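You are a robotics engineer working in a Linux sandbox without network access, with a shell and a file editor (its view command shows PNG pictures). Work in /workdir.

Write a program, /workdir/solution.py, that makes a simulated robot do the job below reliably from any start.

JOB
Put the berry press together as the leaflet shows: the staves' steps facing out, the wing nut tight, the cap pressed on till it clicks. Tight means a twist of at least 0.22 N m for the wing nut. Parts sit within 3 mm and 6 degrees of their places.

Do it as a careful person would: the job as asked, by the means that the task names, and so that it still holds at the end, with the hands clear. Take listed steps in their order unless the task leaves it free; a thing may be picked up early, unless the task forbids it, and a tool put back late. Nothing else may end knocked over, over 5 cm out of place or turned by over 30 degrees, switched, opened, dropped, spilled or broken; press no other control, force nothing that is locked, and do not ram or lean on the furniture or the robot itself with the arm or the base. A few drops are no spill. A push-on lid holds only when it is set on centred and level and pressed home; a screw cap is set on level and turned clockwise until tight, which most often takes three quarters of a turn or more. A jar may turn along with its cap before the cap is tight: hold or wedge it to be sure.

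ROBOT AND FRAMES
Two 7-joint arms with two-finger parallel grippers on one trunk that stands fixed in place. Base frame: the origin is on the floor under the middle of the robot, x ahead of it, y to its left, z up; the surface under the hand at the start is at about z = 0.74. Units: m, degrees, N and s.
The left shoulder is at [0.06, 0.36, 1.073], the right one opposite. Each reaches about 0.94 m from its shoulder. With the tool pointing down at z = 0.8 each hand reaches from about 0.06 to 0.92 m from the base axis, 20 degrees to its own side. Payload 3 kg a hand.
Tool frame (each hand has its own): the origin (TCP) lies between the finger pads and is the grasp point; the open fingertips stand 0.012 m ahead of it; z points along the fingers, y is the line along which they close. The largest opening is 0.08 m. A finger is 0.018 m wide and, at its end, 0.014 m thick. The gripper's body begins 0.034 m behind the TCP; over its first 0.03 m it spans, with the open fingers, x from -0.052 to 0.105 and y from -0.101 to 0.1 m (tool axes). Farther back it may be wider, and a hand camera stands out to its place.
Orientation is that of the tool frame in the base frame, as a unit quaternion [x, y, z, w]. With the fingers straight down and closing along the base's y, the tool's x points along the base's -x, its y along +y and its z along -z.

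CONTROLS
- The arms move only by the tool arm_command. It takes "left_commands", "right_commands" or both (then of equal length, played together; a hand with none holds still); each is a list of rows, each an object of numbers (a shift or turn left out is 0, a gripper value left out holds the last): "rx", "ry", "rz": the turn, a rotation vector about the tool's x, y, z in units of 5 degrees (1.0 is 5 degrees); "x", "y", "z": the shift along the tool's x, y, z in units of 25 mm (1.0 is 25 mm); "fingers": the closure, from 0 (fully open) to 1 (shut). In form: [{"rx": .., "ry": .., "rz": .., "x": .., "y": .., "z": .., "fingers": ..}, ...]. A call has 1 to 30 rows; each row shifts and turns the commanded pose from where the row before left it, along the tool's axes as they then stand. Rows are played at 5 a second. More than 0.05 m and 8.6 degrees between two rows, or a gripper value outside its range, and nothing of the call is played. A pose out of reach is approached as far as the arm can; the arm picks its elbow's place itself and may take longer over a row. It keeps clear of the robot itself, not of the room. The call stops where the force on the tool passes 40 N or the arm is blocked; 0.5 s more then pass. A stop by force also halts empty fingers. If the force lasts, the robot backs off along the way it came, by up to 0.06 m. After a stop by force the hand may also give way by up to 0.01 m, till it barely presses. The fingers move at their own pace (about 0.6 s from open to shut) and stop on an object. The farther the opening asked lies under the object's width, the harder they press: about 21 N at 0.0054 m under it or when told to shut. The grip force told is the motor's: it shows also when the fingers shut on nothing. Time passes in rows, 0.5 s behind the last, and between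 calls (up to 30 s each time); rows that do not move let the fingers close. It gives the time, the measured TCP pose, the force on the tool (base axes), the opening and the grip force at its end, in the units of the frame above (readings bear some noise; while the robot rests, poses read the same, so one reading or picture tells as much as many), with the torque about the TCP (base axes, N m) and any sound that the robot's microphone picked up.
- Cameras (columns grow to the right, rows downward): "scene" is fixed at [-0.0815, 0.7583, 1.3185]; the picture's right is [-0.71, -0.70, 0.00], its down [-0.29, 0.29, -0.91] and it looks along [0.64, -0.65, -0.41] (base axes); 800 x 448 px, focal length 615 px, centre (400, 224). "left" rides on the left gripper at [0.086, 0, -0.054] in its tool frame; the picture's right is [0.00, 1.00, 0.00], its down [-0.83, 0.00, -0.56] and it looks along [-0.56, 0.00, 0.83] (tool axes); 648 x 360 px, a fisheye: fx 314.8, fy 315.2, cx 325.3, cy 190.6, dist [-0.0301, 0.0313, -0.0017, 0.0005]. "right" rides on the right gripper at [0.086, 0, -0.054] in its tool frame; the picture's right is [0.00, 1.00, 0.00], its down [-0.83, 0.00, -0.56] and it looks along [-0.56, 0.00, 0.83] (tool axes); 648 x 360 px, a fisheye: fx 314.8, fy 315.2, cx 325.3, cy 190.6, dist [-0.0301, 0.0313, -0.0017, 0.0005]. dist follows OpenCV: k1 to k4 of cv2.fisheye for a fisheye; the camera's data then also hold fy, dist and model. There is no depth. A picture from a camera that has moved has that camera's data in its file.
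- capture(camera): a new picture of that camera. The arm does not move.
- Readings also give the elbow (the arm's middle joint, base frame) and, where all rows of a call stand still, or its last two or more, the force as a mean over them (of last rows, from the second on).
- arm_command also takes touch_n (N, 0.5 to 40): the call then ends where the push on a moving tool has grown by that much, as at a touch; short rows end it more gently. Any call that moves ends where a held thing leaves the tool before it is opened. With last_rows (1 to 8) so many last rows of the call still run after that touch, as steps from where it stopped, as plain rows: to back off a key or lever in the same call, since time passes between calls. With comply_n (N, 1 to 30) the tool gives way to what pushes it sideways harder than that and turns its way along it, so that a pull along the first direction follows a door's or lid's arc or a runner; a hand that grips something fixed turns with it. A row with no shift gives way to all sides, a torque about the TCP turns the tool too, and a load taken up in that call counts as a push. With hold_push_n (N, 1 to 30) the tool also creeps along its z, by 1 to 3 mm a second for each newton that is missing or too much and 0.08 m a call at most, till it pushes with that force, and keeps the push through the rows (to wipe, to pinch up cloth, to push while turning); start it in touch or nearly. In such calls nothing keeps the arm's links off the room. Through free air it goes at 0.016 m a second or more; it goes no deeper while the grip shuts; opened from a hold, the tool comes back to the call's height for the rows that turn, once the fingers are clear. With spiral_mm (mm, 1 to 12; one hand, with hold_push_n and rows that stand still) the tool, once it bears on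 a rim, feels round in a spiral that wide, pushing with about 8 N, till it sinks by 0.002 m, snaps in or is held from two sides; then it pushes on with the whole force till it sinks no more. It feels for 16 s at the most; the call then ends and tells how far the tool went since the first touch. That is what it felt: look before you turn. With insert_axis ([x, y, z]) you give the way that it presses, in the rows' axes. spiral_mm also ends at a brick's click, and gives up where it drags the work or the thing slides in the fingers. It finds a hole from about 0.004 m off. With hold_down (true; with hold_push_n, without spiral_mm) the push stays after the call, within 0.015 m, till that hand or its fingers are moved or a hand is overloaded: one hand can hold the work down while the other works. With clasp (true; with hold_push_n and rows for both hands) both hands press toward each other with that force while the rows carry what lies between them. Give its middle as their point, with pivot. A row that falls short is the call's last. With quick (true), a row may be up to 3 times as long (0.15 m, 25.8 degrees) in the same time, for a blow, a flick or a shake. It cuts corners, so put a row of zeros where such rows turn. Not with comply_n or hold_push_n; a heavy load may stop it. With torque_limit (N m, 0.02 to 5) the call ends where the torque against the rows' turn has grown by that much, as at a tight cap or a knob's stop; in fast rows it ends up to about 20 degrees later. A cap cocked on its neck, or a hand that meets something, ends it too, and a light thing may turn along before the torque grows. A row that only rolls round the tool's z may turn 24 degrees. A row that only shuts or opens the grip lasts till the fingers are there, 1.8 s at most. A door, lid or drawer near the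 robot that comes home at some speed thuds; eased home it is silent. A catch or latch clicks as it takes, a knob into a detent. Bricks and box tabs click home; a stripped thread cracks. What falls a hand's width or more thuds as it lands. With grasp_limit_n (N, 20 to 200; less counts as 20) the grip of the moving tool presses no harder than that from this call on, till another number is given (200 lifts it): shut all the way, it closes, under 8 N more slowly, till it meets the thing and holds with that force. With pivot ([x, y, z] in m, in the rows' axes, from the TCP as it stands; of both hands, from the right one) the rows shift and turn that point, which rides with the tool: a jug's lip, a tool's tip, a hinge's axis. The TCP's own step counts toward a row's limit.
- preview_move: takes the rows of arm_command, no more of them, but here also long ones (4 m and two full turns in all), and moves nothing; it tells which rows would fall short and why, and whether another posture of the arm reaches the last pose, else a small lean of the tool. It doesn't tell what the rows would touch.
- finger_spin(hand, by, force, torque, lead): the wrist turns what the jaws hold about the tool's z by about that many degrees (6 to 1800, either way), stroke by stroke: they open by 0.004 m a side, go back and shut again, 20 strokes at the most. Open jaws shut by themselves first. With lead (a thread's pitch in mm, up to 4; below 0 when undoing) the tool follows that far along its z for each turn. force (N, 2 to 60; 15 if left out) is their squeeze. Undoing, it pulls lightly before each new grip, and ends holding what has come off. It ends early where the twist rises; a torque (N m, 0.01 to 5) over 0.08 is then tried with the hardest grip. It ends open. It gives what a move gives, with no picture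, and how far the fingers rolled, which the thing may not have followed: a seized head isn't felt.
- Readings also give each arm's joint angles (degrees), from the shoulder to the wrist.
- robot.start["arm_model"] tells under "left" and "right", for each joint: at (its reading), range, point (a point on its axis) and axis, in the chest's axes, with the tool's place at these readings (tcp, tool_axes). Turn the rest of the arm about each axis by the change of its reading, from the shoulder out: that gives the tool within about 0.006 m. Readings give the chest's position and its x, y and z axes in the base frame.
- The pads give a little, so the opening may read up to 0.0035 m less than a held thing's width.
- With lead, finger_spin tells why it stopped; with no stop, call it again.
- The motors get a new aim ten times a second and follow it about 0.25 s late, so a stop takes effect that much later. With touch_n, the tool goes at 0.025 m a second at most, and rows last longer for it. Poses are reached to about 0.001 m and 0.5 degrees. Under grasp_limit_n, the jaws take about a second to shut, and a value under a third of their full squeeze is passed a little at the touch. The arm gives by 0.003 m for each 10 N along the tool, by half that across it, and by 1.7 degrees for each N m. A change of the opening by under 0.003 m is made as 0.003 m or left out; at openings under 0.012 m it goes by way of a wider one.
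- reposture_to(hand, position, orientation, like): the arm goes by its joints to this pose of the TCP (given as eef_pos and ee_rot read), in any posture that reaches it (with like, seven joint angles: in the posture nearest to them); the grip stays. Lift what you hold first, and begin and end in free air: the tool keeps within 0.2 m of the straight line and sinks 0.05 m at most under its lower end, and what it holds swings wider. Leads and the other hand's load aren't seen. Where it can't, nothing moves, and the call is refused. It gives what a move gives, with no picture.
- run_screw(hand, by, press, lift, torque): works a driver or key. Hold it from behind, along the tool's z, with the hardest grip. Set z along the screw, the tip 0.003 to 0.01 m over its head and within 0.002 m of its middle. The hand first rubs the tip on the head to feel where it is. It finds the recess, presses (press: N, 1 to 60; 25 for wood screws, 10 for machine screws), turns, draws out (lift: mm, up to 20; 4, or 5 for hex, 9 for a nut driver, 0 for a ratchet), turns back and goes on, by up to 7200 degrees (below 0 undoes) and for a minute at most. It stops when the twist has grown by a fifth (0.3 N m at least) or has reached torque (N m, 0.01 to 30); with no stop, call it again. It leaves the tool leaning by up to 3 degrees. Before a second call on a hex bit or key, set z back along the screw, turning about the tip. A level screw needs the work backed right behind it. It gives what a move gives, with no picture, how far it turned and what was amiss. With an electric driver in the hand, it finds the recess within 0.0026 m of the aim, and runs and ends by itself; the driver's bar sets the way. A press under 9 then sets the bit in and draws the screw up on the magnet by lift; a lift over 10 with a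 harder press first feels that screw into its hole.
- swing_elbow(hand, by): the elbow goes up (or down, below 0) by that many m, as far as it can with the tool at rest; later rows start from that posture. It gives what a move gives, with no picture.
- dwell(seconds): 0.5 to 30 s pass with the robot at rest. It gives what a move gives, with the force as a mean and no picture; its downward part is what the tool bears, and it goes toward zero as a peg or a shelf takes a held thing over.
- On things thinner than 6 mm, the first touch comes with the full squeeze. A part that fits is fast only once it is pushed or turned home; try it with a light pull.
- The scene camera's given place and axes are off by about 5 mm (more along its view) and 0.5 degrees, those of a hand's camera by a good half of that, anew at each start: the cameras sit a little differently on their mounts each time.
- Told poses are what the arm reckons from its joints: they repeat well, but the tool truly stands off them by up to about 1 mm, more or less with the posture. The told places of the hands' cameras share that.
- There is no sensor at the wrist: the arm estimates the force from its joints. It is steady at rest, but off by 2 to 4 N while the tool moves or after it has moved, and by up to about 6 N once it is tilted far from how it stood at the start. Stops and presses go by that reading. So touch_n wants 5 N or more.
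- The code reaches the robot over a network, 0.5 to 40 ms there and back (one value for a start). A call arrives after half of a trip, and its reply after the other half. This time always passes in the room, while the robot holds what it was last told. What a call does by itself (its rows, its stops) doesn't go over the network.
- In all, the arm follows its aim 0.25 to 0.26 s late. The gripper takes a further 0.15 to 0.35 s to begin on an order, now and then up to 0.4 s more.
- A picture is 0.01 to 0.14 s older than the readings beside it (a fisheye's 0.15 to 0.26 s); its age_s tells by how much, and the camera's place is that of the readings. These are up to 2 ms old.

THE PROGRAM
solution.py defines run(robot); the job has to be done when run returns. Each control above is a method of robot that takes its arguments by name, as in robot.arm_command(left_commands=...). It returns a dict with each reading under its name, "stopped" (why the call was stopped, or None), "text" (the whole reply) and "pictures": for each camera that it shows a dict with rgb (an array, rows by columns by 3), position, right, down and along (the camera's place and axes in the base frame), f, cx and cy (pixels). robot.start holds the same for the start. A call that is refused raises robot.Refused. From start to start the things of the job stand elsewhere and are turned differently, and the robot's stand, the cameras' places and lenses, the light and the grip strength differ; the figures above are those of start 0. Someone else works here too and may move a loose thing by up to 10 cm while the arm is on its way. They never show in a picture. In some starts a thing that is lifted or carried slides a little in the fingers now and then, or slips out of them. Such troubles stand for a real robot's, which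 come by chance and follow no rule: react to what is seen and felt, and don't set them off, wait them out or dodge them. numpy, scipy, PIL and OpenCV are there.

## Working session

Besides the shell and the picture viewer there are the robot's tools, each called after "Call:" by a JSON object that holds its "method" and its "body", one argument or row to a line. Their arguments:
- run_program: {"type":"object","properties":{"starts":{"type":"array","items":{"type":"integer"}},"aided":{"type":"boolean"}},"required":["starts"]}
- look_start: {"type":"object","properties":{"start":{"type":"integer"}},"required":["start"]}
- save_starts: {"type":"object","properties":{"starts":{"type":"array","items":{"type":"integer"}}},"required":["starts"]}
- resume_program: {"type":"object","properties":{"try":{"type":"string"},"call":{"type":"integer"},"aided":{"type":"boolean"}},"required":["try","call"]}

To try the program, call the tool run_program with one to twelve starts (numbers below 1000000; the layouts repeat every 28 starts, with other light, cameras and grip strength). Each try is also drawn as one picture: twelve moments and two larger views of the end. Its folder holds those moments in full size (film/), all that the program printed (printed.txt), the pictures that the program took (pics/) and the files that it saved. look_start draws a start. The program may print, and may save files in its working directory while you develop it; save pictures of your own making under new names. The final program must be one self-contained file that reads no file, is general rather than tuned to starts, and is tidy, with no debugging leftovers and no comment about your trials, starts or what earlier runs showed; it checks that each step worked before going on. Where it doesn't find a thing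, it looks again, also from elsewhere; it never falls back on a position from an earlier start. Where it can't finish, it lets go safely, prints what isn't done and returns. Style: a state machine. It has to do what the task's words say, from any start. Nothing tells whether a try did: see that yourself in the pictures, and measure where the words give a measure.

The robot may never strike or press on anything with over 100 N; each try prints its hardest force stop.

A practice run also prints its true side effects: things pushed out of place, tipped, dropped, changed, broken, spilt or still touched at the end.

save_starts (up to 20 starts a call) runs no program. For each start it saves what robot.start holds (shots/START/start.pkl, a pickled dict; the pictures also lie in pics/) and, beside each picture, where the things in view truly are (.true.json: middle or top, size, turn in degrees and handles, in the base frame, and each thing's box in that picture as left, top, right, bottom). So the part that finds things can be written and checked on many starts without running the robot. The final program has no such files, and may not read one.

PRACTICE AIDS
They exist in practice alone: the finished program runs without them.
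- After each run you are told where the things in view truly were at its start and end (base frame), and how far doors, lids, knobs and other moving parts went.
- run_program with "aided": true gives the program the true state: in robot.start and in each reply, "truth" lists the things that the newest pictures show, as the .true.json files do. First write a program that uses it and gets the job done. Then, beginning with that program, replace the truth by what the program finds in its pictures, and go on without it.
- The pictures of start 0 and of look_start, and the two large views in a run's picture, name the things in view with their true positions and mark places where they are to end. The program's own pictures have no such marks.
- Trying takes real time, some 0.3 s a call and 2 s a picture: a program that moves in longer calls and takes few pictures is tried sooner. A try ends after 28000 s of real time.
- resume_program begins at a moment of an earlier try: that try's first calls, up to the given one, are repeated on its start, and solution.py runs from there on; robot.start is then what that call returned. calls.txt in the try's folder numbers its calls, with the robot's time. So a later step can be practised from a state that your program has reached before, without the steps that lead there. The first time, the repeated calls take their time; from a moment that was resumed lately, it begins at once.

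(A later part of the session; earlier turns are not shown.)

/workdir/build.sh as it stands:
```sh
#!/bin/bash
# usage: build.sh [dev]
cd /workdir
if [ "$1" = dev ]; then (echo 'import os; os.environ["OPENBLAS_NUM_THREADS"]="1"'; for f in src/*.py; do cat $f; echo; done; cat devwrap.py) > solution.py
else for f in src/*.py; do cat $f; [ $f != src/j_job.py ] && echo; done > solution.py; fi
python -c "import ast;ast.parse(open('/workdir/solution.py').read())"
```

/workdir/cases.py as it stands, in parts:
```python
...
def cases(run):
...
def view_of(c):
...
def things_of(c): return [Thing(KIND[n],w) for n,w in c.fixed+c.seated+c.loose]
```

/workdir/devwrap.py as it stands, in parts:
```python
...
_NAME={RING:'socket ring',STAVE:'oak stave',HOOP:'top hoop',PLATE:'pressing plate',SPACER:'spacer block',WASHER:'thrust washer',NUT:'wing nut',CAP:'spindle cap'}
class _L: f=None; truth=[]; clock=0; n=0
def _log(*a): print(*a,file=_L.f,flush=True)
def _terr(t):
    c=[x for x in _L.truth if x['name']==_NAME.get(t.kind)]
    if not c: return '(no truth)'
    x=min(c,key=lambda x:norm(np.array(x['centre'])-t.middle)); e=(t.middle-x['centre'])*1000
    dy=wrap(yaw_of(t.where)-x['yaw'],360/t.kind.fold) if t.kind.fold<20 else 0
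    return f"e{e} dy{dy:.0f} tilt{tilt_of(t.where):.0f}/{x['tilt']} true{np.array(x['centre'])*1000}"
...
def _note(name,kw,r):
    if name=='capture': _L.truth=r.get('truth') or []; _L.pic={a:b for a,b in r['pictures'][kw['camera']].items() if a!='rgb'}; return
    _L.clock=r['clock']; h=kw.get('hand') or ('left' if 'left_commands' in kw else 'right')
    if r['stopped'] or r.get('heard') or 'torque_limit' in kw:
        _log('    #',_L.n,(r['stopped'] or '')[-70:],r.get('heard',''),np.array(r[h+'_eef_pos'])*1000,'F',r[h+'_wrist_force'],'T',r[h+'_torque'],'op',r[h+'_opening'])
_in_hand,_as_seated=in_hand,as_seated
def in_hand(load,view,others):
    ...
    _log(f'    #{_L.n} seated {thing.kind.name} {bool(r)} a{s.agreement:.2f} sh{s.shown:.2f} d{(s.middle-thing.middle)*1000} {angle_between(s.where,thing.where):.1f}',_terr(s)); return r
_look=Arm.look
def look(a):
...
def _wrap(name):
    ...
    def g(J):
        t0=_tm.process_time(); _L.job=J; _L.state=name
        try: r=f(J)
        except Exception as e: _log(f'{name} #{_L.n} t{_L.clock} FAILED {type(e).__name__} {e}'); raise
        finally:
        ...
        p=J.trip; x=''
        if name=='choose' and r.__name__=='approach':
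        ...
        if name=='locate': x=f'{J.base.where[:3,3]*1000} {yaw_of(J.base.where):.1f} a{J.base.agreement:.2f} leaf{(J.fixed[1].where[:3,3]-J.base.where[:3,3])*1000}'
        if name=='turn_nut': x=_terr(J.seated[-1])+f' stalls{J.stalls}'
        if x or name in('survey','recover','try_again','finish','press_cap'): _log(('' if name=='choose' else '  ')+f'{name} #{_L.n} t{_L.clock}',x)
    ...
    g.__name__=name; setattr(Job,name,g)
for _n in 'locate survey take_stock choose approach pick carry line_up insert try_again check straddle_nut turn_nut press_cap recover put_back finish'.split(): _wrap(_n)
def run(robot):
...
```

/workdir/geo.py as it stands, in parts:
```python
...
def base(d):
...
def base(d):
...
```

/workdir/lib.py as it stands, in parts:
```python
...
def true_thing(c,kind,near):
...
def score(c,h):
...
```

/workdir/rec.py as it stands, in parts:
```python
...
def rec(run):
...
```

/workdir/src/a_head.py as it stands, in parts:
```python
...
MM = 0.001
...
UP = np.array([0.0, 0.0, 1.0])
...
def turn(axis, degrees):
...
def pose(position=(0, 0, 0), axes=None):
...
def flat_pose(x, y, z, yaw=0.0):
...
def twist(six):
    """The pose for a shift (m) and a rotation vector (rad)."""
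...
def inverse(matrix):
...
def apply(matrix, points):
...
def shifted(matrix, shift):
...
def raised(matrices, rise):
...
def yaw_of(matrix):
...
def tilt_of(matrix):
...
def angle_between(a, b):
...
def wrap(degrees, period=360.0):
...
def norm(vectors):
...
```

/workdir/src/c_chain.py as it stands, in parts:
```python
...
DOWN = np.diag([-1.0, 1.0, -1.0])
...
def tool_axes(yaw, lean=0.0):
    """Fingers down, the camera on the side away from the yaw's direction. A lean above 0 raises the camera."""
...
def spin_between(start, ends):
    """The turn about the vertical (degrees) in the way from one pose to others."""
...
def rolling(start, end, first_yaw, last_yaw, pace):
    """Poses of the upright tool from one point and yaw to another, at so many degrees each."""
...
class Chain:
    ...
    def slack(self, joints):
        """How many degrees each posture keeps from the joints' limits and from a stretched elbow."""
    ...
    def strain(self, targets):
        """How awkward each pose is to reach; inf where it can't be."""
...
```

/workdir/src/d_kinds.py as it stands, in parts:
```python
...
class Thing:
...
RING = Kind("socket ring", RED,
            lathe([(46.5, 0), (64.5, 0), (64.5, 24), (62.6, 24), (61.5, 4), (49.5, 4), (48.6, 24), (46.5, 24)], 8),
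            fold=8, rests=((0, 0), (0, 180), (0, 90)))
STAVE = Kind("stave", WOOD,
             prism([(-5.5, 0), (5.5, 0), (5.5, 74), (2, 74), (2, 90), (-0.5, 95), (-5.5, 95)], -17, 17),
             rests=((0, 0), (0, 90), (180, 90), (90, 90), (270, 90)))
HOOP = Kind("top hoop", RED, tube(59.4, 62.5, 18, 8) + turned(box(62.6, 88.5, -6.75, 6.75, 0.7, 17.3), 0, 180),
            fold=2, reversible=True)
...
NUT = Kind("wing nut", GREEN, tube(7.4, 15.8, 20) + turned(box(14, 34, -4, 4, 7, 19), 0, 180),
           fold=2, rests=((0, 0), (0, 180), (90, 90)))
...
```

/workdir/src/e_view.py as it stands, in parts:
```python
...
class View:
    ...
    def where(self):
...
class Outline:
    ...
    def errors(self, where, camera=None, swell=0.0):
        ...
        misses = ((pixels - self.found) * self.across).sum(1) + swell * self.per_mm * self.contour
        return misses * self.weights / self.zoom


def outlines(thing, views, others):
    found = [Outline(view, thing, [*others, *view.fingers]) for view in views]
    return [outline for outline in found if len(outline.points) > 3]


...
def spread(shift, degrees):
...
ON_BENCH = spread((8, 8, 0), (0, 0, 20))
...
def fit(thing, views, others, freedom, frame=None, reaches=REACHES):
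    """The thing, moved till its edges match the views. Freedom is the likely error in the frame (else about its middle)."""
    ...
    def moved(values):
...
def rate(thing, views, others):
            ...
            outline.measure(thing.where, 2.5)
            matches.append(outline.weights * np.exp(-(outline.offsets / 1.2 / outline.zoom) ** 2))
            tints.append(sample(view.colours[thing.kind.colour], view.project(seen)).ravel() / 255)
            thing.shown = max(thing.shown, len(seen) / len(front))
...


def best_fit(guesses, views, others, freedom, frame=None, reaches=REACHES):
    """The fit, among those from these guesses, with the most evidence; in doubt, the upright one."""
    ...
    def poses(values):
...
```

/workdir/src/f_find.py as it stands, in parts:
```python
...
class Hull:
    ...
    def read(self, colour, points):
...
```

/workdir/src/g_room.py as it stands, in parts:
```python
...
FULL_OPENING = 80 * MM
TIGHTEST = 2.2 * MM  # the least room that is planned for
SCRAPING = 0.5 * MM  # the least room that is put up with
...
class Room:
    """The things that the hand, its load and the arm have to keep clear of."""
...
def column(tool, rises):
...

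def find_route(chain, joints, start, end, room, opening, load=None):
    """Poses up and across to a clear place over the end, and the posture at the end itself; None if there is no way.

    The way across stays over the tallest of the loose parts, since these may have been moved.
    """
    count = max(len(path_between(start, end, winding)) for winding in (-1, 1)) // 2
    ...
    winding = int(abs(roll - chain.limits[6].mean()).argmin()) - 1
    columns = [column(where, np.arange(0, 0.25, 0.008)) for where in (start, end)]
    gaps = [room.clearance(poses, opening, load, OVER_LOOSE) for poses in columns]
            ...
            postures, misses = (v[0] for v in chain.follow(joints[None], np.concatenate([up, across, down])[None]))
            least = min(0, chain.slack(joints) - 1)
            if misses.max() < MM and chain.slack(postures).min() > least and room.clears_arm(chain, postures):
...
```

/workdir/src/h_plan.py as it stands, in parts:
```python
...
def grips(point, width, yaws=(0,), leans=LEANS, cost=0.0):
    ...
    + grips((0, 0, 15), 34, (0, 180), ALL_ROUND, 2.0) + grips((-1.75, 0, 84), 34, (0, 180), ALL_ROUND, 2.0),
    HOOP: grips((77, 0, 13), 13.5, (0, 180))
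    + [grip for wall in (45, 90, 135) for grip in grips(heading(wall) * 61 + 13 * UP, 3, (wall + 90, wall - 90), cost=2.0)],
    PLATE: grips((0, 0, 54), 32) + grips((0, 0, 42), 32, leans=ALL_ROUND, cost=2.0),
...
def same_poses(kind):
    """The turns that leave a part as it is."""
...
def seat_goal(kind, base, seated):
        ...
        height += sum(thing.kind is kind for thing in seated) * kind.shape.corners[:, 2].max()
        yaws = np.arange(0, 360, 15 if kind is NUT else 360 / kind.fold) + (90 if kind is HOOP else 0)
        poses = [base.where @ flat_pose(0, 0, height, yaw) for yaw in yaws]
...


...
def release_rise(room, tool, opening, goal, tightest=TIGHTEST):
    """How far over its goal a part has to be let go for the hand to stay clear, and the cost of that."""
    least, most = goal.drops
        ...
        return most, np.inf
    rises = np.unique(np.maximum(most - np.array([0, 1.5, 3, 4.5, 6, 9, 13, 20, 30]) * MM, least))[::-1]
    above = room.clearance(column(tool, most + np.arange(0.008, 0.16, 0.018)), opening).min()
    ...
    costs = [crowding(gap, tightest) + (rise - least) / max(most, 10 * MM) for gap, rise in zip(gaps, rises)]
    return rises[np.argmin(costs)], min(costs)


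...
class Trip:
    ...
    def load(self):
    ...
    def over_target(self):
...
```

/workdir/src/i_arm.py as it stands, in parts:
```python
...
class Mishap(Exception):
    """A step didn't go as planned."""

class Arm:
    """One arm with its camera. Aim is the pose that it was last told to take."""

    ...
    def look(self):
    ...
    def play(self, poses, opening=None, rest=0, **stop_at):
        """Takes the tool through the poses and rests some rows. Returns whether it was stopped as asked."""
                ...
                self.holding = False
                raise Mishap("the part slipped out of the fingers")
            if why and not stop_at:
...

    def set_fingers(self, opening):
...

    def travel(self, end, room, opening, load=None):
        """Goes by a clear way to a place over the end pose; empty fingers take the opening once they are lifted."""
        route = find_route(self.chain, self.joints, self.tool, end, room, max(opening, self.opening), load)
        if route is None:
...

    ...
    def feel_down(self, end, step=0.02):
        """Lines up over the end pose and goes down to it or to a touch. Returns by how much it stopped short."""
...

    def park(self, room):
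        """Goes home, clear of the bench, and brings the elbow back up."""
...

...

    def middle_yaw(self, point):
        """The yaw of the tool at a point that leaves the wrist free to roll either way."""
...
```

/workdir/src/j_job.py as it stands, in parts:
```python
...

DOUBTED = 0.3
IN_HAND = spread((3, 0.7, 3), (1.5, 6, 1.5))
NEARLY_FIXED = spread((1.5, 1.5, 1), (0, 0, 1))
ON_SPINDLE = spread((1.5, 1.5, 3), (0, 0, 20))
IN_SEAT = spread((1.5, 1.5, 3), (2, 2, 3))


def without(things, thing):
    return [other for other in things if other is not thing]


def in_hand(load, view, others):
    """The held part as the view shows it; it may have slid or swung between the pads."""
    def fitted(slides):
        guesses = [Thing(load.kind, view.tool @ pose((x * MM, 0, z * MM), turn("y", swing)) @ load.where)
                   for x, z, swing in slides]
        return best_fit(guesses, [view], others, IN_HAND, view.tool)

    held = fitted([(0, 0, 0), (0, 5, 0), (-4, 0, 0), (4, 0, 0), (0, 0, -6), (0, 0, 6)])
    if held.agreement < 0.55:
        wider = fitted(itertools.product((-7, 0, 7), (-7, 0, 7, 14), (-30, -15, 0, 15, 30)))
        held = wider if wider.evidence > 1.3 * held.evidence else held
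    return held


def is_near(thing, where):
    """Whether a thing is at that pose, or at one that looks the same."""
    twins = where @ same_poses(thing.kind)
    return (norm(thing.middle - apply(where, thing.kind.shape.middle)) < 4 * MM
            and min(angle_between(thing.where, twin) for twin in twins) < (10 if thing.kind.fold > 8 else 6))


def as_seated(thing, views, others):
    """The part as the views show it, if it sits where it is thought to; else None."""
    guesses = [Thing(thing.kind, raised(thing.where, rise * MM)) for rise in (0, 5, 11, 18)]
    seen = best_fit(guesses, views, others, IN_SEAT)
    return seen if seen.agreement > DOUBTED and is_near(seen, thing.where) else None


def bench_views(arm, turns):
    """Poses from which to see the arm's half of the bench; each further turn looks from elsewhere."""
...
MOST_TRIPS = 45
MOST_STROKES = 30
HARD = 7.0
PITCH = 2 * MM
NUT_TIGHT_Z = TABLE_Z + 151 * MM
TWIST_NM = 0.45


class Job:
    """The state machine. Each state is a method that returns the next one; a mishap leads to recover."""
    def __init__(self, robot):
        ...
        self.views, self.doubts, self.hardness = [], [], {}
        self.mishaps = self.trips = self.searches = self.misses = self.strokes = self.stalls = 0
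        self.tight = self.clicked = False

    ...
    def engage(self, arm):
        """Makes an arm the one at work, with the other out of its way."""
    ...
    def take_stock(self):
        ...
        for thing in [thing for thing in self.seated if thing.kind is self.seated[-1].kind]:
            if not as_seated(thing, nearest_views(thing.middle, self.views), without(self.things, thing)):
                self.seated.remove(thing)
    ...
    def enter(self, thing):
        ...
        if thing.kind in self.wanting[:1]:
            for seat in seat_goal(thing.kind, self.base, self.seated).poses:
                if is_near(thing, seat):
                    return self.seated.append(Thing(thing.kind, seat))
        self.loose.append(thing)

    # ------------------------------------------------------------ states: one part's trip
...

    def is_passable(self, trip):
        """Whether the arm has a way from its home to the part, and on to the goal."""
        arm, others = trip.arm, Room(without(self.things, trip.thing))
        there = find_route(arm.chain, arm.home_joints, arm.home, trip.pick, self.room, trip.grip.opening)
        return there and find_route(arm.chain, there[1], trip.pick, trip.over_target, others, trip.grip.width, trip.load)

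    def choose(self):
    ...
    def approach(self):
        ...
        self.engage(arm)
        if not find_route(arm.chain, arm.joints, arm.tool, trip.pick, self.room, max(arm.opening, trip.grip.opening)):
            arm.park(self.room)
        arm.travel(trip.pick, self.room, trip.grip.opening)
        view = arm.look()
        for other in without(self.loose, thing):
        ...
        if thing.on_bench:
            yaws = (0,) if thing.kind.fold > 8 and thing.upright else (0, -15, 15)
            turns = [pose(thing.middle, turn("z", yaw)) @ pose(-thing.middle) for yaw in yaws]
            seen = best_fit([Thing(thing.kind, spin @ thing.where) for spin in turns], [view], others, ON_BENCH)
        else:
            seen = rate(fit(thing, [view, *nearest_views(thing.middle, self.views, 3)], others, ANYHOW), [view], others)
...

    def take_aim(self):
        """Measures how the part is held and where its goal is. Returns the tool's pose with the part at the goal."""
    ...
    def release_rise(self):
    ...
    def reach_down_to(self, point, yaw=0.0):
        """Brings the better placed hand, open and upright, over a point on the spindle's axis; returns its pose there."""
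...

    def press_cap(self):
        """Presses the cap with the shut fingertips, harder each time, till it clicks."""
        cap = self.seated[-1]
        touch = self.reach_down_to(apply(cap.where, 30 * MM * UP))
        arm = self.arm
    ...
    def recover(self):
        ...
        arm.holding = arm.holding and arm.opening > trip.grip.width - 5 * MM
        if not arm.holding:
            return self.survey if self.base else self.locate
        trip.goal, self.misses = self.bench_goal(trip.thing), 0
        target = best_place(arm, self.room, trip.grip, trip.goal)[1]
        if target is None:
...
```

```bash
cd /workdir; python - <<'E'
def sub(p,*pairs):
    s=open(p).read()
    for a,b in pairs:
        assert s.count(a)==1,(p,a,s.count(a)); s=s.replace(a,b)
    open(p,'w').write(s)
sub('src/e_view.py',('''            matches.append(outline.weights * np.exp(-(outline.offsets / 1.2 / outline.zoom) ** 2))
''','''            matches.append(outline.matches())
'''),('''        return misses * self.weights / self.zoom
''','''        return misses * self.weights / self.zoom

    def matches(self):
        """How well each point lies on its edge (0 to 1), at the swell that suits best."""
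        misses = self.offsets - np.linspace(-0.5, 0.5, 5)[:, None] * self.per_mm * self.contour
        return max(self.weights * np.exp(-(misses / 1.2 / self.zoom) ** 2), key=np.sum)
'''))
sub('src/d_kinds.py',('(-5.5, 95)], -17, 17)','(-5.5, 95)], -17.1, 17.1)'))
sub('src/g_room.py',('def find_route(chain, joints, start, end, room, opening, load=None):','def find_route(chain, joints, start, end, room, opening, load=None, over=0.0, slack=0.0):'),
('''    The way across stays over the tallest of the loose parts, since these may have been moved.
''','''    That place is at least so far over the end, and the joints keep so much slack. The way across stays over the
    tallest of the loose parts, since these may have been moved.
'''),
('columns = [column(where, np.arange(0, 0.25, 0.008)) for where in (start, end)]','columns = [column(start, np.arange(0, 0.25, 0.008)), column(end, np.arange(over, 0.25, 0.008))]'),
('least = min(0, chain.slack(joints) - 1)','least = min(slack, chain.slack(joints) - 1)'))
sub('src/i_arm.py',('def travel(self, end, room, opening, load=None):','def travel(self, end, room, opening, load=None, over=0.0):'),
('max(opening, self.opening), load)','max(opening, self.opening), load, over)'))
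sub('src/h_plan.py',('''    HOOP: grips((77, 0, 13), 13.5, (0, 180))
''','''    HOOP: grips((77, 0, 13), 13.5) + grips((77, 0, 13), 13.5, [180], cost=1.5)
'''),('15 if kind is NUT','10 if kind is NUT'),
('''    """How far over its goal a part has to be let go for the hand to stay clear, and the cost of that."""''',
'''    """How far over its goal a part has to be let go for the hand to stay clear, and the cost of that place."""'''),
('''    rises = np.unique(np.maximum(most - np.array([0, 1.5, 3, 4.5, 6, 9, 13, 20, 30]) * MM, least))[::-1]''','''    rises = np.unique(np.maximum(most - np.array([0, 1, 2, 3, 4.5, 6, 9, 13, 20, 30]) * MM, least))[::-1]'''),
('''    return rises[np.argmin(costs)], min(costs)
''','''    return rises[gaps >= min(gaps[0] - 0.1 * MM, TIGHTEST)][-1], min(costs)
'''))
E
python - <<'E'
s=open('/workdir/src/j_job.py').read()
a=s.index('DOUBTED = 0.3'); b=s.index('def bench_views')
s=s[:a]+'''DOUBTED = 0.3
IN_HAND = spread((0.4, 0.8, 1.5), (0.2, 0.7, 2))
NEARLY_FIXED = spread((1.5, 1.5, 1), (0, 0, 1))
ON_SPINDLE = spread((0.3, 0.3, 2), (0, 0, 8))
IN_SEAT = spread((1, 1, 2), (1.5, 1.5, 3))


def without(things, thing):
    return [other for other in things if other is not thing]


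def unless_beaten(expected, rival):
    """The expected fit, unless the rival has clearly more evidence."""
    return rival if rival.evidence > 1.25 * max(expected.evidence, 0) + 15 else expected


def in_hand(load, view, others):
    """The held part as the view shows it. One view can't tell a shift along its rays, so the plainest slide is taken."""
    frame = flat_pose(*view.tool[:3, 3], yaw_of(view.tool))
    local = inverse(frame) @ view.tool @ load.where

    def fitted(sideways=(0,), downward=(0,), swings=(0,), skews=(0,)):
        slides = [pose((x * MM, 0, -z * MM), turn("y", swing) @ turn("z", skew))
                  for x, z, swing, skew in itertools.product(sideways, downward, swings, skews)]
        return best_fit([Thing(load.kind, frame @ slide @ local) for slide in slides], [view], others, IN_HAND, frame)

    held = unless_beaten(fitted(), fitted(downward=(-4, 0, 4, 8, 12), skews=(-8, 0, 8) if load.kind is STAVE else (0,)))
    if held.agreement < 0.5:
        held = unless_beaten(held, fitted((-6, 0, 6), (-7, 0, 7, 14), (-30, -20, -10, 0, 10, 20, 30)))
    return held


def is_near(thing, where):
    """Whether a thing is at that pose, or at one that looks the same."""
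    twins = where @ same_poses(thing.kind)
    return (norm(thing.middle - apply(where, thing.kind.shape.middle)) < 4 * MM
            and min(angle_between(thing.where, twin) for twin in twins) < (10 if thing.kind.fold > 8 else 6))


def is_seated(thing, views, others):
    """Whether the views show the part where it is thought to sit, and not stuck higher up."""
    higher = [Thing(thing.kind, raised(thing.where, rise * MM)) for rise in (5, 11, 18)]
    seen = unless_beaten(best_fit([thing], views, others, IN_SEAT), best_fit(higher, views, others, IN_SEAT))
    return seen.agreement > DOUBTED and is_near(seen, thing.where)


def on_bench(thing, view, others):
    """A thing on the bench as the view shows it, near where it was seen before."""
    yaws = (0,) if thing.kind.fold > 8 and thing.upright else (0, -15, 15)
    turns = [pose(thing.middle, turn("z", yaw)) @ pose(-thing.middle) for yaw in yaws]
    return best_fit([Thing(thing.kind, spin @ thing.where) for spin in turns], [view], others, ON_BENCH)


'''+s[b:]
def sub(*pairs):
    global s
    for a,b in pairs:
        assert s.count(a)==1,(a,s.count(a)); s=s.replace(a,b)
sub(('''            if not as_seated(thing, nearest_views''','''            if not is_seated(thing, nearest_views'''),
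('''            for seat in seat_goal(thing.kind, self.base, self.seated).poses:
                if is_near(thing, seat):
''','''            for seat in seat_goal(thing.kind, self.base, self.seated).poses:
                if thing.kind is NUT:
                    seat[2, 3] = np.clip(thing.where[2, 3], NUT_TIGHT_Z, seat[2, 3])
                if is_near(thing, seat):
'''),
('''MOST_STROKES = 30
HARD = 7.0
''','''MOST_STROKES = 40
HARD = 7.0
VIEWING = 75 * MM
TRIES = np.array([(0, 0), (0, 0), (2, 0), (-2, 0), (0, 2), (0, -2), (4, 0), (-4, 0)]) * MM
'''),
('''    def is_passable(self, trip):
        """Whether the arm has a way from its home to the part, and on to the goal."""
        arm, others = trip.arm, Room(without(self.things, trip.thing))
        there = find_route(arm.chain, arm.home_joints, arm.home, trip.pick, self.room, trip.grip.opening)
        return there and find_route(arm.chain, there[1], trip.pick, trip.over_target, others, trip.grip.width, trip.load)
''','''    def is_passable(self, trip, from_home=True):
        """Whether the arm has a way to the part, and on to the goal."""
        arm, grip, others = trip.arm, trip.grip, Room(without(self.things, trip.thing))
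        joints, start = (arm.home_joints, arm.home) if from_home else (arm.joints, arm.tool)
        there = find_route(arm.chain, joints, start, trip.pick, self.room, FULL_OPENING, over=VIEWING, slack=2)
        return there and find_route(arm.chain, there[1], trip.pick, trip.over_target, others, grip.width, trip.load, slack=3)
'''),
('''        if not find_route(arm.chain, arm.joints, arm.tool, trip.pick, self.room, max(arm.opening, trip.grip.opening)):
            arm.park(self.room)
        arm.travel(trip.pick, self.room, trip.grip.opening)
''','''        if not self.is_passable(trip, from_home=False):
            arm.park(self.room)
        arm.travel(trip.pick, self.room, trip.grip.opening, over=VIEWING)
'''),
('''            yaws = (0,) if thing.kind.fold > 8 and thing.upright else (0, -15, 15)
            turns = [pose(thing.middle, turn("z", yaw)) @ pose(-thing.middle) for yaw in yaws]
            seen = best_fit([Thing(thing.kind, spin @ thing.where) for spin in turns], [view], others, ON_BENCH)
''','''            seen = on_bench(thing, view, others)
'''))
a=s.index('    def take_aim(self):'); b=s.index('    def press_cap(self):')
s=s[:a]+'''    def see_load(self, view):
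        """The held part in the view. A slide that it shows is noted in the grip."""
        trip = self.trip
        expected, held = Thing(trip.thing.kind, view.tool @ trip.load.where), in_hand(trip.load, view, self.things)
        if held.agreement < DOUBTED:
            if trip.goal.on_press:
                raise Mishap(f"the {held.kind.name} isn't seen in the fingers")
            return expected
        if norm(held.corners - expected.corners).max() > 3 * MM:
            trip.grip.tool = inverse(held.where) @ view.tool
        return held

    def take_aim(self):
        """Sees how the part is held and where its goal is.

        Returns the tool's pose with the part at the goal, and how far over that it has to be let go.
        """
        trip, view = self.trip, self.arm.look()
        held, target = self.see_load(view), trip.target
        hold = inverse(held.where) @ view.tool
        rise, cost = release_rise(self.room, target @ hold, trip.grip.opening, trip.goal, SCRAPING)
        if cost == np.inf or self.arm.chain.strain(trip.over_target[None])[0] == np.inf:
            raise Mishap(f"the {held.kind.name} has slid too far in the fingers")
        if trip.goal.on_press:
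            anchor = self.seated[0] if held.kind is STAVE else self.base
            seen = fit(anchor, [view], [held, *without(self.things, anchor)], NEARLY_FIXED, reaches=(4, 2.5, 1.5, 1.5))
            target = seen.where @ inverse(anchor.where) @ target
        return target @ hold, rise

    def line_up(self):
        """Brings the part from high up to just over its goal."""
        placed, _ = self.take_aim()
        if self.arm.feel_down(raised(placed, self.trip.goal.hover)) > 3 * MM:
            return self.try_again
        return self.insert

    def insert(self):
        """Lowers the part into its goal; each further try goes in a little beside the first."""
        trip, (placed, rise) = self.trip, self.take_aim()
        aside = np.r_[TRIES[self.misses] * (0.6 if trip.thing.kind is STAVE else 1), rise]
        if self.arm.feel_down(shifted(placed, turn("z", yaw_of(placed)) @ aside), step=2.5 * MM) > 2.5 * MM:
            return self.try_again if trip.goal.on_press else self.let_go
        return self.let_go

    def try_again(self):
        """Lifts a part that met something on its way in."""
        self.misses += 1
        self.arm.rise(max(8 * MM, self.trip.over_target[2, 3] + 5 * MM - self.arm.tool[2, 3]))
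        if self.misses == len(TRIES):
            raise Mishap(f"the {self.trip.thing.kind.name} won't go in")
        return self.line_up

    def let_go(self):
        """Opens the fingers, unless the part has stayed behind on its way in."""
        trip, arm = self.trip, self.arm
        if trip.goal.on_press:
            held = in_hand(trip.load, arm.look(), self.things)
            local = inverse(trip.target) @ held.where
            if held.agreement > DOUBTED and (local[2, 3] > trip.goal.drops[1] + 3 * MM or tilt_of(local) > 8):
                return self.try_again
        arm.set_fingers(trip.grip.opening)
        arm.rise(45 * MM)
        return self.check if trip.goal.on_press else self.survey

    def check(self):
        """Sees that the part sits in its place."""
        placed, others = Thing(self.trip.thing.kind, self.trip.target), self.things
        self.seated.append(placed)
        if not is_seated(placed, [self.arm.look()], others):
            raise Mishap(f"the {placed.kind.name} isn't seen in its place")
        return self.choose

    # ------------------------------------------------------------ states: the nut and the cap

    def hover_over(self, point, yaw=0.0):
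        """Brings the better placed hand, open and upright, over a point; returns its pose at the point."""
        tools = {arm: pose(point, tool_axes(arm.middle_yaw(point) + yaw)) for arm in self.arms}
        self.engage(min(self.arms, key=lambda arm: arm.chain.strain(tools[arm][None])[0] - 0.3 * (arm is self.arm)))
        self.arm.travel(tools[self.arm], self.room, FULL_OPENING, over=60 * MM)
        return tools[self.arm]

    def see_nut(self, yaws):
        """Notes the height and the yaw at which a view shows the nut; returns whether it does."""
        nut = self.seated[-1]
        guesses = [Thing(NUT, nut.where @ flat_pose(0, 0, 0, yaw)) for yaw in yaws]
        seen = best_fit(guesses, [self.arm.look()], without(self.things, nut), ON_SPINDLE)
        if seen.agreement > DOUBTED:
            nut.where = flat_pose(*self.base.where[:2, 3], seen.where[2, 3], yaw_of(seen.where))
        return seen.agreement > DOUBTED

    def straddle_nut(self):
        """Finds the nut's wings from above, and sets the open fingers beside them."""
        tool = self.hover_over(apply(self.seated[-1].where, WINGS))
        if not self.see_nut(range(0, 180, 15)):
            raise Mishap("the wing nut isn't seen on the spindle")
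        if self.arm.feel_down(tool) > 3 * MM:
            raise Mishap("the hand met something over the wing nut")
        return self.turn_nut

    def turn_nut(self):
        """One clockwise stroke of up to about half a turn. The nut is tight when it is down and stalls twice running."""
        arm, nut = self.arm, self.seated[-1]
        self.strokes += 1
        if self.strokes > MOST_STROKES:
            return self.finish
        gap, point = nut.where[2, 3] - NUT_TIGHT_Z, apply(nut.where, WINGS)
        middle = arm.middle_yaw(point)
        first = middle - 60 + (yaw_of(nut.where) + 90 - middle + 60) % 180
        arm.play(rolling(arm.tool[:3, 3], point, arm.yaw_near(middle), first, 8), rest=1)
        arm.set_fingers(0)
        if arm.opening < WING_SPAN - 5 * MM:
            arm.set_fingers(FULL_OPENING)
            return self.straddle_nut
        start = point - 2 * MM * UP * (gap > 9 * MM)  # a push, so that the thread takes
        end = start - PITCH * (first - middle + 90) / 360 * UP
        stalled = arm.twist(rolling(start, end, first, middle - 90, 8 if gap > NEARLY_DOWN else 3.5), TWIST_NM)
        turned_by, slid_off = first - arm.yaw_near(middle), arm.opening < WING_SPAN - 5 * MM
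        arm.set_fingers(FULL_OPENING)
        nut.where = nut.where @ flat_pose(0, 0, -PITCH * turned_by / 360, -turned_by)
        self.tight = self.stalled and stalled and gap < NEARLY_DOWN and turned_by < 45
        self.stalled = stalled
        if self.tight:
            arm.rise(45 * MM)
            return self.choose
        return self.turn_nut if not slid_off and self.see_nut([0]) else self.straddle_nut

'''+s[b:]
sub(('touch = self.reach_down_to(','touch = self.hover_over('),
('''        self.mishaps = self.trips = self.searches = self.misses = self.strokes = self.stalls = 0
        self.tight = self.clicked = False''','''        self.mishaps = self.trips = self.searches = self.misses = self.strokes = 0
        self.stalled = self.tight = self.clicked = False'''),
('''TWIST_NM = 0.45
''','''NEARLY_DOWN = 4 * MM
WINGS, WING_SPAN = 13 * MM * UP, 68 * MM
TWIST_NM = 0.45
'''),
('''        if not arm.holding:
            return self.survey''','''        if not arm.holding:
            if 5 * MM < arm.opening < FULL_OPENING - 3 * MM:
                arm.set_fingers(min(arm.opening + 6 * MM, FULL_OPENING))
            return self.survey'''))
open('/workdir/src/j_job.py','w').write(s)
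p='/workdir/src/i_arm.py'; s=open(p).read()
sub(('''    def park(self, room):''','''    def twist(self, poses, torque):
        """Rolls through the poses. Returns whether what the fingers hold stalled them, or they slid off it."""
        try:
            return self.play(poses, torque_limit=torque)
        except Slip:
            return True

    def park(self, room):'''),
('''raise Mishap("the part slipped out of the fingers")''','''raise Slip("the part slipped out of the fingers")'''),
('''class Arm:''','''class Slip(Mishap):
    """The fingers lost what they held."""


class Arm:'''),
('''    def middle_yaw(self, point):''','''    def yaw_near(self, yaw):
        """The upright tool's yaw, within half a turn of the given one."""
        return yaw + wrap(spin_between(pose(axes=DOWN), self.tool) - yaw)

    def middle_yaw(self, point):'''))
open(p,'w').write(s)
E
cat > t14.py <<'E'
exec(open('lib.py').read())
for run_ in sys.argv[1:]:
  for c in cases(run_):
    if not(c.state=='turn_nut' or (c.state=='check' and c.trip['kind']=='wing nut')): continue
    v=view_of(c); base=c.fixed[0][1]; t=true_thing(c,NUT,c.tool[:3,3]); others=[x for x in things_of(c) if x.kind is not NUT]
    w=flat_pose(*base[:2,3],t.where[2,3]+.001,yaw_of(t.where)+4)
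    a=best_fit([Thing(NUT,w)],[v],others,ON_SPINDLE); b=best_fit([Thing(NUT,w@flat_pose(0,0,0,y+3)) for y in range(0,180,15)],[v],others,ON_SPINDLE)
    print(c.n,c.state[:2],'rel%.0f'%wrap(yaw_of(t.where)-yaw_of(c.tool),180),score(c,a)[[2,5]],'%.2f'%a.agreement,score(c,b)[[2,5]],'%.2f'%b.agreement,end=' | ')
  print()
E
python t14.py 023_start30 023_start32
```

```text
322 ch rel0 [1.1 0. ] 0.77 [1.1 0. ] 0.77 | 326 tu rel-85 [0.5 0.6] 0.66 [0.6 0.7] 0.64 | 371 tu rel-85 [0.7 0.2] 0.60 [0.7 0. ] 0.60 | 418 tu rel-85 [0.6 0. ] 0.66 [ 0.6 -0.1] 0.65 | 465 tu rel-85 [ 0.6 -0.2] 0.66 [ 0.6 -0.9] 0.67 | 470 tu rel90 [1.2 0.2] 0.53 [ 0.6 -0.4] 0.59 | 475 tu rel90 [ 1.4 -0.5] 0.53 [ 1.9 68.1] 0.59 | 522 tu rel-87 [ 1.2 -0.6] 0.57 [ 1.2 -0.6] 0.59 | 527 tu rel-90 [ 1.3 -0.3] 0.49 [ 1.1 -0.3] 0.51 | 532 tu rel90 [ 0.8 -0.4] 0.58 [ 1. -1.] 0.54 | 579 tu rel90 [1.1 0.2] 0.60 [1.  0.2] 0.62 | 626 tu rel90 [1.1 0.1] 0.64 [ 1.1 -0.4] 0.64 | 631 tu rel-89 [ 1.7 -0. ] 0.53 [1.7 0.3] 0.54 | 636 tu rel90 [0.7 0.1] 0.64 [ 0.6 -0.4] 0.64 | 641 tu rel90 [0.4 0. ] 0.54 [-0.  -1.1] 0.55 | 685 tu rel90 [0.2 0.5] 0.62 [0.2 0.2] 0.64 | 690 tu rel89 [ 0.  -0.8] 0.62 [-0.  -1.6] 0.62 | 695 tu rel-90 [ 0.3 -0.7] 0.61 [ 0.3 -0.9] 0.62 | 700 tu rel-90 [0.3 1.1] 0.57 [ 0.3 -0.1] 0.60 | 706 tu rel90 [ 1.  -0.8] 0.53 [ 0.7 -1.3] 0.59 | 753 tu rel-89 [0.7 0.1] 0.57 [ 0.3 -0.2] 0.63 | 759 tu rel-90 [0.6 0. ] 0.55 [ 0.  -0.9] 0.59 | 
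965 ch rel-0 [-1.3 -0.5] 0.72 [-1.3 -0.6] 0.70 | 971 tu rel-90 [-0.4 -0.5] 0.58 [-0.4 -0.2] 0.57 | 976 tu rel-87 [-0.1 -0. ] 0.57 [-0.1 -0. ] 0.57 | 981 tu rel90 [ 0.1 -0.5] 0.56 [ 0.8 -5.6] 0.59 | 1069 tu rel-28 [-0.4  2.2] 0.52 [-0.4  2.1] 0.52 | 1151 tu rel-5 [0.3 2.1] 0.67 [0.3 2. ] 0.68 | 1156 tu rel75 [-0.2  0.3] 0.57 [ 0.8 -4.6] 0.64 | 1161 tu rel73 [0.1 0.1] 0.58 [ 0.3 -2.3] 0.60 | 1166 tu rel-77 [ 0.2 -0.1] 0.57 [ 0.3 -1.6] 0.59 | 1171 tu rel80 [ 0.  -0.6] 0.59 [ 0.  -0.7] 0.58 | 
```

```bash
cd /workdir; python - <<'E'
s=open('devwrap.py').read()
a=s.index('_in_hand,_as_seated='); b=s.index('_look=Arm.look')
s=s[:a]+'''_in_hand,_is_seated=in_hand,is_seated
def in_hand(load,view,others):
    h=_in_hand(load,view,others); x=Thing(load.kind,view.tool@load.where); F=turn('z',yaw_of(view.tool))
    c=[t for t in _L.truth if t['name']==_NAME.get(load.kind)]; msg=''
    if c:
        t=min(c,key=lambda t:norm(np.array(t['centre'])-x.middle)); tr=(t['centre']-x.middle)@F*1000; e=(h.middle-t['centre'])@F*1000
        dy=wrap(yaw_of(h.where)-t['yaw'],360/h.kind.fold) if h.kind.fold<20 else 0; tt=min(t['tilt'],180-t['tilt'])
        msg=f"true slide{tr} tilt{tt}/{tilt_of(x.where):.0f} err{e} dy{dy:.0f}"+(' SLIDE' if norm(tr)>3.2 or abs(tt-tilt_of(x.where))>3 else '')+(' ERR' if norm(e)>3.2 else '')
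    _log(f'    #{_L.n} {_L.state[:3]} in_hand a{h.agreement:.2f} seen{(h.middle-x.middle)@F*1000} {angle_between(h.where,x.where):.0f}',msg); return h
def is_seated(thing,views,others):
    r=_is_seated(thing,views,others); s=best_fit([thing],views,others,IN_SEAT)
    _log(f'    #{_L.n} seated {thing.kind.name} {bool(r)} a{s.agreement:.2f} sh{s.shown:.2f} d{(s.middle-thing.middle)*1000} {angle_between(s.where,thing.where):.1f}',_terr(thing)); return r
'''+s[b:]
s=s.replace("f' stalls{J.stalls}'","f' stalled{J.stalled} {r.__name__}'").replace("if name=='turn_nut'","if name in('turn_nut','straddle_nut')").replace("try_again check","try_again let_go check")
s=s.replace("if r['stopped'] or r.get('heard') or 'torque_limit' in kw:","if r['stopped'] or r.get('heard'):").replace("(r['stopped'] or '')[-70:]","(r['stopped'] or '').split(':',1)[-1][:45]")
open('devwrap.py','w').write(s)
E
./build.sh dev; cat > w6.py <<'E'
exec(open('lib.py').read())
from rec import rec
R=rec('023_start32'); B={c.n:c for c in cases('023_start32')}; c=B[82]
J=Job(types.SimpleNamespace(start=tl.start(32) if 0 else tl.start(0))); a=J.arms[1]; a.reading=R[84][2]
p=c.trip; things=[t for t in things_of(c) if t.kind is not RING]; load=Thing(RING,inverse(p['hold'])); end=raised(p['target']@p['hold'],.015)
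print(a.joints,a.chain.slack(a.joints), find_route(a.chain,a.joints,a.tool,end,Room(things),.018,load) is not None)
for s in(0,2,3,5):
  th=find_route(a.chain,a.home_joints,a.home,p['pick'],Room(things),.08,slack=s)
  r=th and find_route(a.chain,th[1],p['pick'],end,Room(things),.018,load,slack=s); print(s,th and th[1], r and r[1])
E
python w6.py; sed -i 's/x=min(c,key=lambda x:norm/x=min(c,key=lambda x:norm/' dev.py; (python t9.py 30 32 34 36 38 40 > o1.txt 2>&1 &) ; python t9.py 42 44 49 50 52 55 | cut -c1-700; sleep 10; cut -c1-700 o1.txt
```

```text
[ 27.6  32.6  -4.3 125.7 -51.7  48.3 -29.4] 45.3 False
0 [ 13.8  33.1   9.7 124.9 -59.1  53.6 -25.6] [ 23.3  43.   15.4  99.4 -67.9  55.2 -51.2]
2 [ 13.8  33.1   9.7 124.9 -59.1  53.6 -25.6] [ 23.3  43.   15.4  99.4 -67.9  55.2 -51.2]
3 [ 13.8  33.1   9.7 124.9 -59.1  53.6 -25.6] [ 23.3  43.   15.4  99.4 -67.9  55.2 -51.2]
5 [ 13.8  33.1   9.7 124.9 -59.1  53.6 -25.6] [ 23.3  43.   15.4  99.4 -67.9  55.2 -51.2]
42 hard [('stav', inf), ('stav', np.float64(2.6)), ('stav', np.float64(3.0))] 1.8
sta-STAGE:r w8 l12 z92 d1 c3.6|soc:l w18 l40 z22 d5 c8.4|sta:l w8 l24 z98 d12 c6.7|sta:l w34 l24 z92 d2 c2.7|sta:r w34 l0 z92 d2 c0.9|sta:l w34 l0 z92 d2 c0.8|sta:r w34 l0 z98 d12 c3.4|sta:r w34 l0 z98 d12 c3.4|sta:l w34 l0 z98 d12 c3.5|STUCK no stave can be taken
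86.4
44 hard [] 1.8
soc-STAGE:r w18 l0 z21 d1 c0.8|soc:r w18 l40 z21 d5 c8.3|sta:r w34 l0 z92 d2 c0.6|sta:l w8 l12 z98 d14 c6.0|sta:r w34 l12 z92 d2 c2.9|sta:l w34 l12 z98 d12 c4.3|sta:r w34 l0 z92 d10 c1.9|sta:l w34 l0 z98 d12 c3.4|sta:r w34 l0 z98 d12 c3.4|sta:l w34 l12 z98 d14 c5.3|top:r w14 l0 z14 d2 c3.2|pre:r w32 l0 z54 d54 c2.1|spa:r w48 l0 z25 d31 c2.1|spa:l w48 l0 z25 d14 c0.9|was:r w38 l0 z14 d2 c1.7|win:r w32 l0 z16 d2 c0.4|cap:r w22 l0 z14 d1 c1.8|64.7
49 hard [('stav', np.float64(3.3))] 1.8
soc:r w18 l40 z21 d5 c8.3|sta:l w34 l35 z92 d2 c5.3|sta:l w34 l12 z92 d2 c2.4|sta:l w34 l0 z92 d2 c1.0|sta:r w34 l0 z92 d2 c1.0|sta:l w34 l0 z98 d12 c3.4|sta:l w34 l0 z98 d12 c3.4|sta:l w34 l0 z98 d12 c3.3|sta:l w34 l0 z98 d12 c3.3|top:r w14 l0 z14 d2 c3.1|pre:l w32 l0 z54 d54 c2.1|spa:l w48 l0 z25 d31 c2.6|spa:l w48 l0 z25 d14 c0.9|was:r w38 l0 z14 d2 c1.2|win:r w32 l0 z16 d2 c0.8|cap:r w22 l0 z14 d1 c1.9|41.9
50 hard [] 1.2
soc:r w18 l40 z21 d5 c8.3|sta:l w34 l12 z92 d2 c2.0|sta:r w34 l12 z92 d2 c1.8|sta:l w34 l0 z92 d2 c1.5|sta:l w34 l0 z92 d2 c1.0|sta:l w34 l0 z98 d12 c3.4|sta:l w34 l0 z98 d12 c3.4|sta:l w34 l0 z98 d12 c3.3|sta:l w34 l0 z98 d12 c3.6|top:r w14 l0 z14 d2 c3.1|pre:l w32 l0 z54 d54 c2.1|spa:l w48 l12 z25 d31 c3.2|spa:l w48 l0 z25 d14 c0.9|was:r w38 l0 z14 d2 c1.7|win:r w32 l0 z16 d2 c0.4|cap:r w22 l0 z14 d1 c1.8|38.9
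52 hard [] 1.8
soc:r w18 l45 z21 d5 c9.7|sta:r w34 l0 z92 d2 c0.8|sta:l w34 l12 z92 d2 c2.3|sta:r w34 l12 z92 d2 c1.7|sta:r w34 l0 z92 d2 c1.0|sta:l w34 l0 z98 d12 c3.3|sta:r w34 l0 z98 d12 c3.3|sta:l w34 l0 z98 d12 c3.6|sta-STAGE:l w34 l0 z92 d1 c0.3|sta:l w8 l12 z98 d14 c7.1|top:r w14 l0 z14 d2 c3.1|pre:l w32 l0 z54 d54 c2.2|spa:l w48 l0 z25 d31 c2.1|spa:l w48 l0 z25 d14 c0.9|was:r w38 l0 z14 d2 c1.3|win:r w32 l0 z16 d2 c0.3|cap:r w22 l0 z14 d1 c1.8|54.2
55 hard [] 1.5
soc:l w18 l40 z21 d5 c8.4|sta:l w11 l60 z62 d10 c9.8|sta:l w34 l12 z92 d2 c1.6|sta:l w34 l0 z92 d2 c0.6|sta:l w34 l0 z92 d2 c2.0|sta:l w34 l0 z98 d12 c3.3|sta:r w34 l0 z98 d12 c3.3|sta:r w34 l0 z98 d12 c3.3|sta:r w34 l0 z98 d12 c3.5|top:r w14 l0 z14 d2 c3.1|pre:l w32 l0 z54 d54 c2.1|spa:l w48 l12 z25 d31 c3.2|spa:l w48 l0 z25 d14 c0.9|was:r w38 l0 z14 d2 c1.2|win:r w32 l0 z16 d2 c0.3|cap:r w22 l0 z14 d1 c1.8|49.0
30 hard [('stav', np.float64(4.0))] 1.9
soc:r w18 l40 z21 d4 c8.1|sta:l w34 l12 z92 d2 c2.3|sta:l w34 l12 z92 d2 c1.6|sta:l w34 l0 z92 d2 c1.0|sta:l w34 l0 z98 d12 c3.4|sta:l w34 l0 z98 d12 c3.4|sta:l w34 l0 z98 d12 c3.5|sta:l w34 l0 z98 d12 c3.2|sta:l w34 l0 z98 d12 c3.5|top:r w14 l0 z14 d2 c3.1|pre:l w32 l0 z54 d54 c2.1|spa:l w48 l24 z25 d30 c4.3|spa:l w48 l0 z25 d14 c0.9|was:r w38 l12 z15 d2 c2.6|win:r w32 l12 z16 d2 c1.6|cap:r w22 l12 z15 d1 c3.1|36.7
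32 hard [('top ', np.float64(2.5))] 1.7
soc:r w18 l40 z21 d5 c8.3|sta:l w34 l24 z92 d2 c3.1|sta:l w34 l24 z98 d6 c5.0|sta:l w8 l0 z98 d14 c4.8|sta:l w34 l0 z92 d2 c2.0|sta:l w34 l0 z98 d12 c3.7|sta:l w34 l0 z98 d12 c3.4|sta:l w34 l0 z98 d12 c3.6|sta:l w34 l0 z98 d12 c3.5|top:r w14 l0 z14 d2 c3.1|pre:l w32 l0 z54 d54 c2.1|spa:l w48 l0 z25 d31 c3.1|spa:l w48 l0 z25 d14 c0.9|was:r w38 l0 z14 d2 c1.2|win:r w32 l0 z16 d2 c1.2|cap:r w22 l0 z14 d1 c1.8|34.2
34 hard [('stav', inf), ('spac', np.float64(3.1))] 1.9
sta-STAGE:l w8 l12 z92 d1 c2.5|soc:r w18 l40 z21 d5 c8.4|sta:l w34 l0 z92 d2 c0.8|sta:l w34 l0 z92 d2 c0.9|sta:r w34 l0 z92 d2 c0.6|sta:l w34 l0 z92 d2 c2.4|sta:l w34 l0 z98 d12 c3.3|sta:l w34 l0 z98 d12 c3.4|sta:r w34 l0 z98 d12 c3.3|sta:l w34 l12 z98 d14 c5.5|top:r w14 l0 z14 d2 c3.5|pre:l w32 l0 z54 d54 c2.1|spa:l w48 l35 z25 d28 c6.7|spa:r w48 l0 z25 d14 c0.9|was:r w38 l0 z14 d2 c1.2|win:r w32 l0 z16 d2 c1.0|cap:r w22 l0 z14 d1 c1.8|38.1
36 hard [('stav', np.float64(3.3)), ('wash', inf)] 1.8
soc:r w18 l40 z21 d5 c8.3|sta:l w8 l24 z98 d12 c7.3|sta:l w34 l24 z92 d2 c2.9|sta:r w34 l0 z92 d2 c0.8|sta:r w34 l0 z92 d2 c1.3|sta:l w34 l0 z98 d12 c3.3|sta:r w34 l0 z98 d12 c3.4|sta:l w34 l0 z98 d12 c3.4|sta:l w8 l0 z98 d14 c5.2|top:r w14 l0 z14 d2 c3.1|pre:l w32 l0 z54 d54 c2.1|spa:l w48 l12 z25 d31 c3.2|spa:l w48 l0 z25 d14 c0.9|STUCK no washer can be taken
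38.1
38 hard [('stav', np.float64(3.9))] 1.5
soc:r w18 l40 z21 d5 c8.3|sta:r w34 l24 z92 d2 c3.9|sta:l w34 l0 z92 d2 c0.7|sta:l w34 l12 z92 d2 c1.9|sta:r w34 l0 z98 d12 c3.4|sta:l w34 l0 z98 d12 c3.4|sta:l w34 l0 z98 d12 c3.4|sta:l w34 l0 z98 d12 c3.5|sta:l w34 l0 z98 d12 c3.3|top:r w14 l0 z14 d2 c3.2|pre:l w32 l0 z54 d54 c2.1|spa:l w48 l12 z25 d31 c3.4|spa:l w48 l0 z25 d14 c0.9|was:r w38 l0 z14 d2 c1.2|win:r w32 l0 z16 d2 c0.9|cap:r w22 l12 z15 d1 c2.9|33.4
40 hard [('top ', np.float64(2.6)), ('stav', inf)] 1.7
soc:r w18 l40 z21 d4 c8.2|sta:r w34 l0 z92 d2 c0.5|sta:l w34 l0 z92 d2 c1.7|sta:l w34 l0 z98 d2 c1.7|sta:l w34 l0 z92 d2 c1.0|sta:l w34 l0 z98 d12 c3.4|sta:r w34 l0 z98 d12 c3.3|sta:l w34 l0 z98 d12 c3.4|STUCK no stave can be taken
15.4
```

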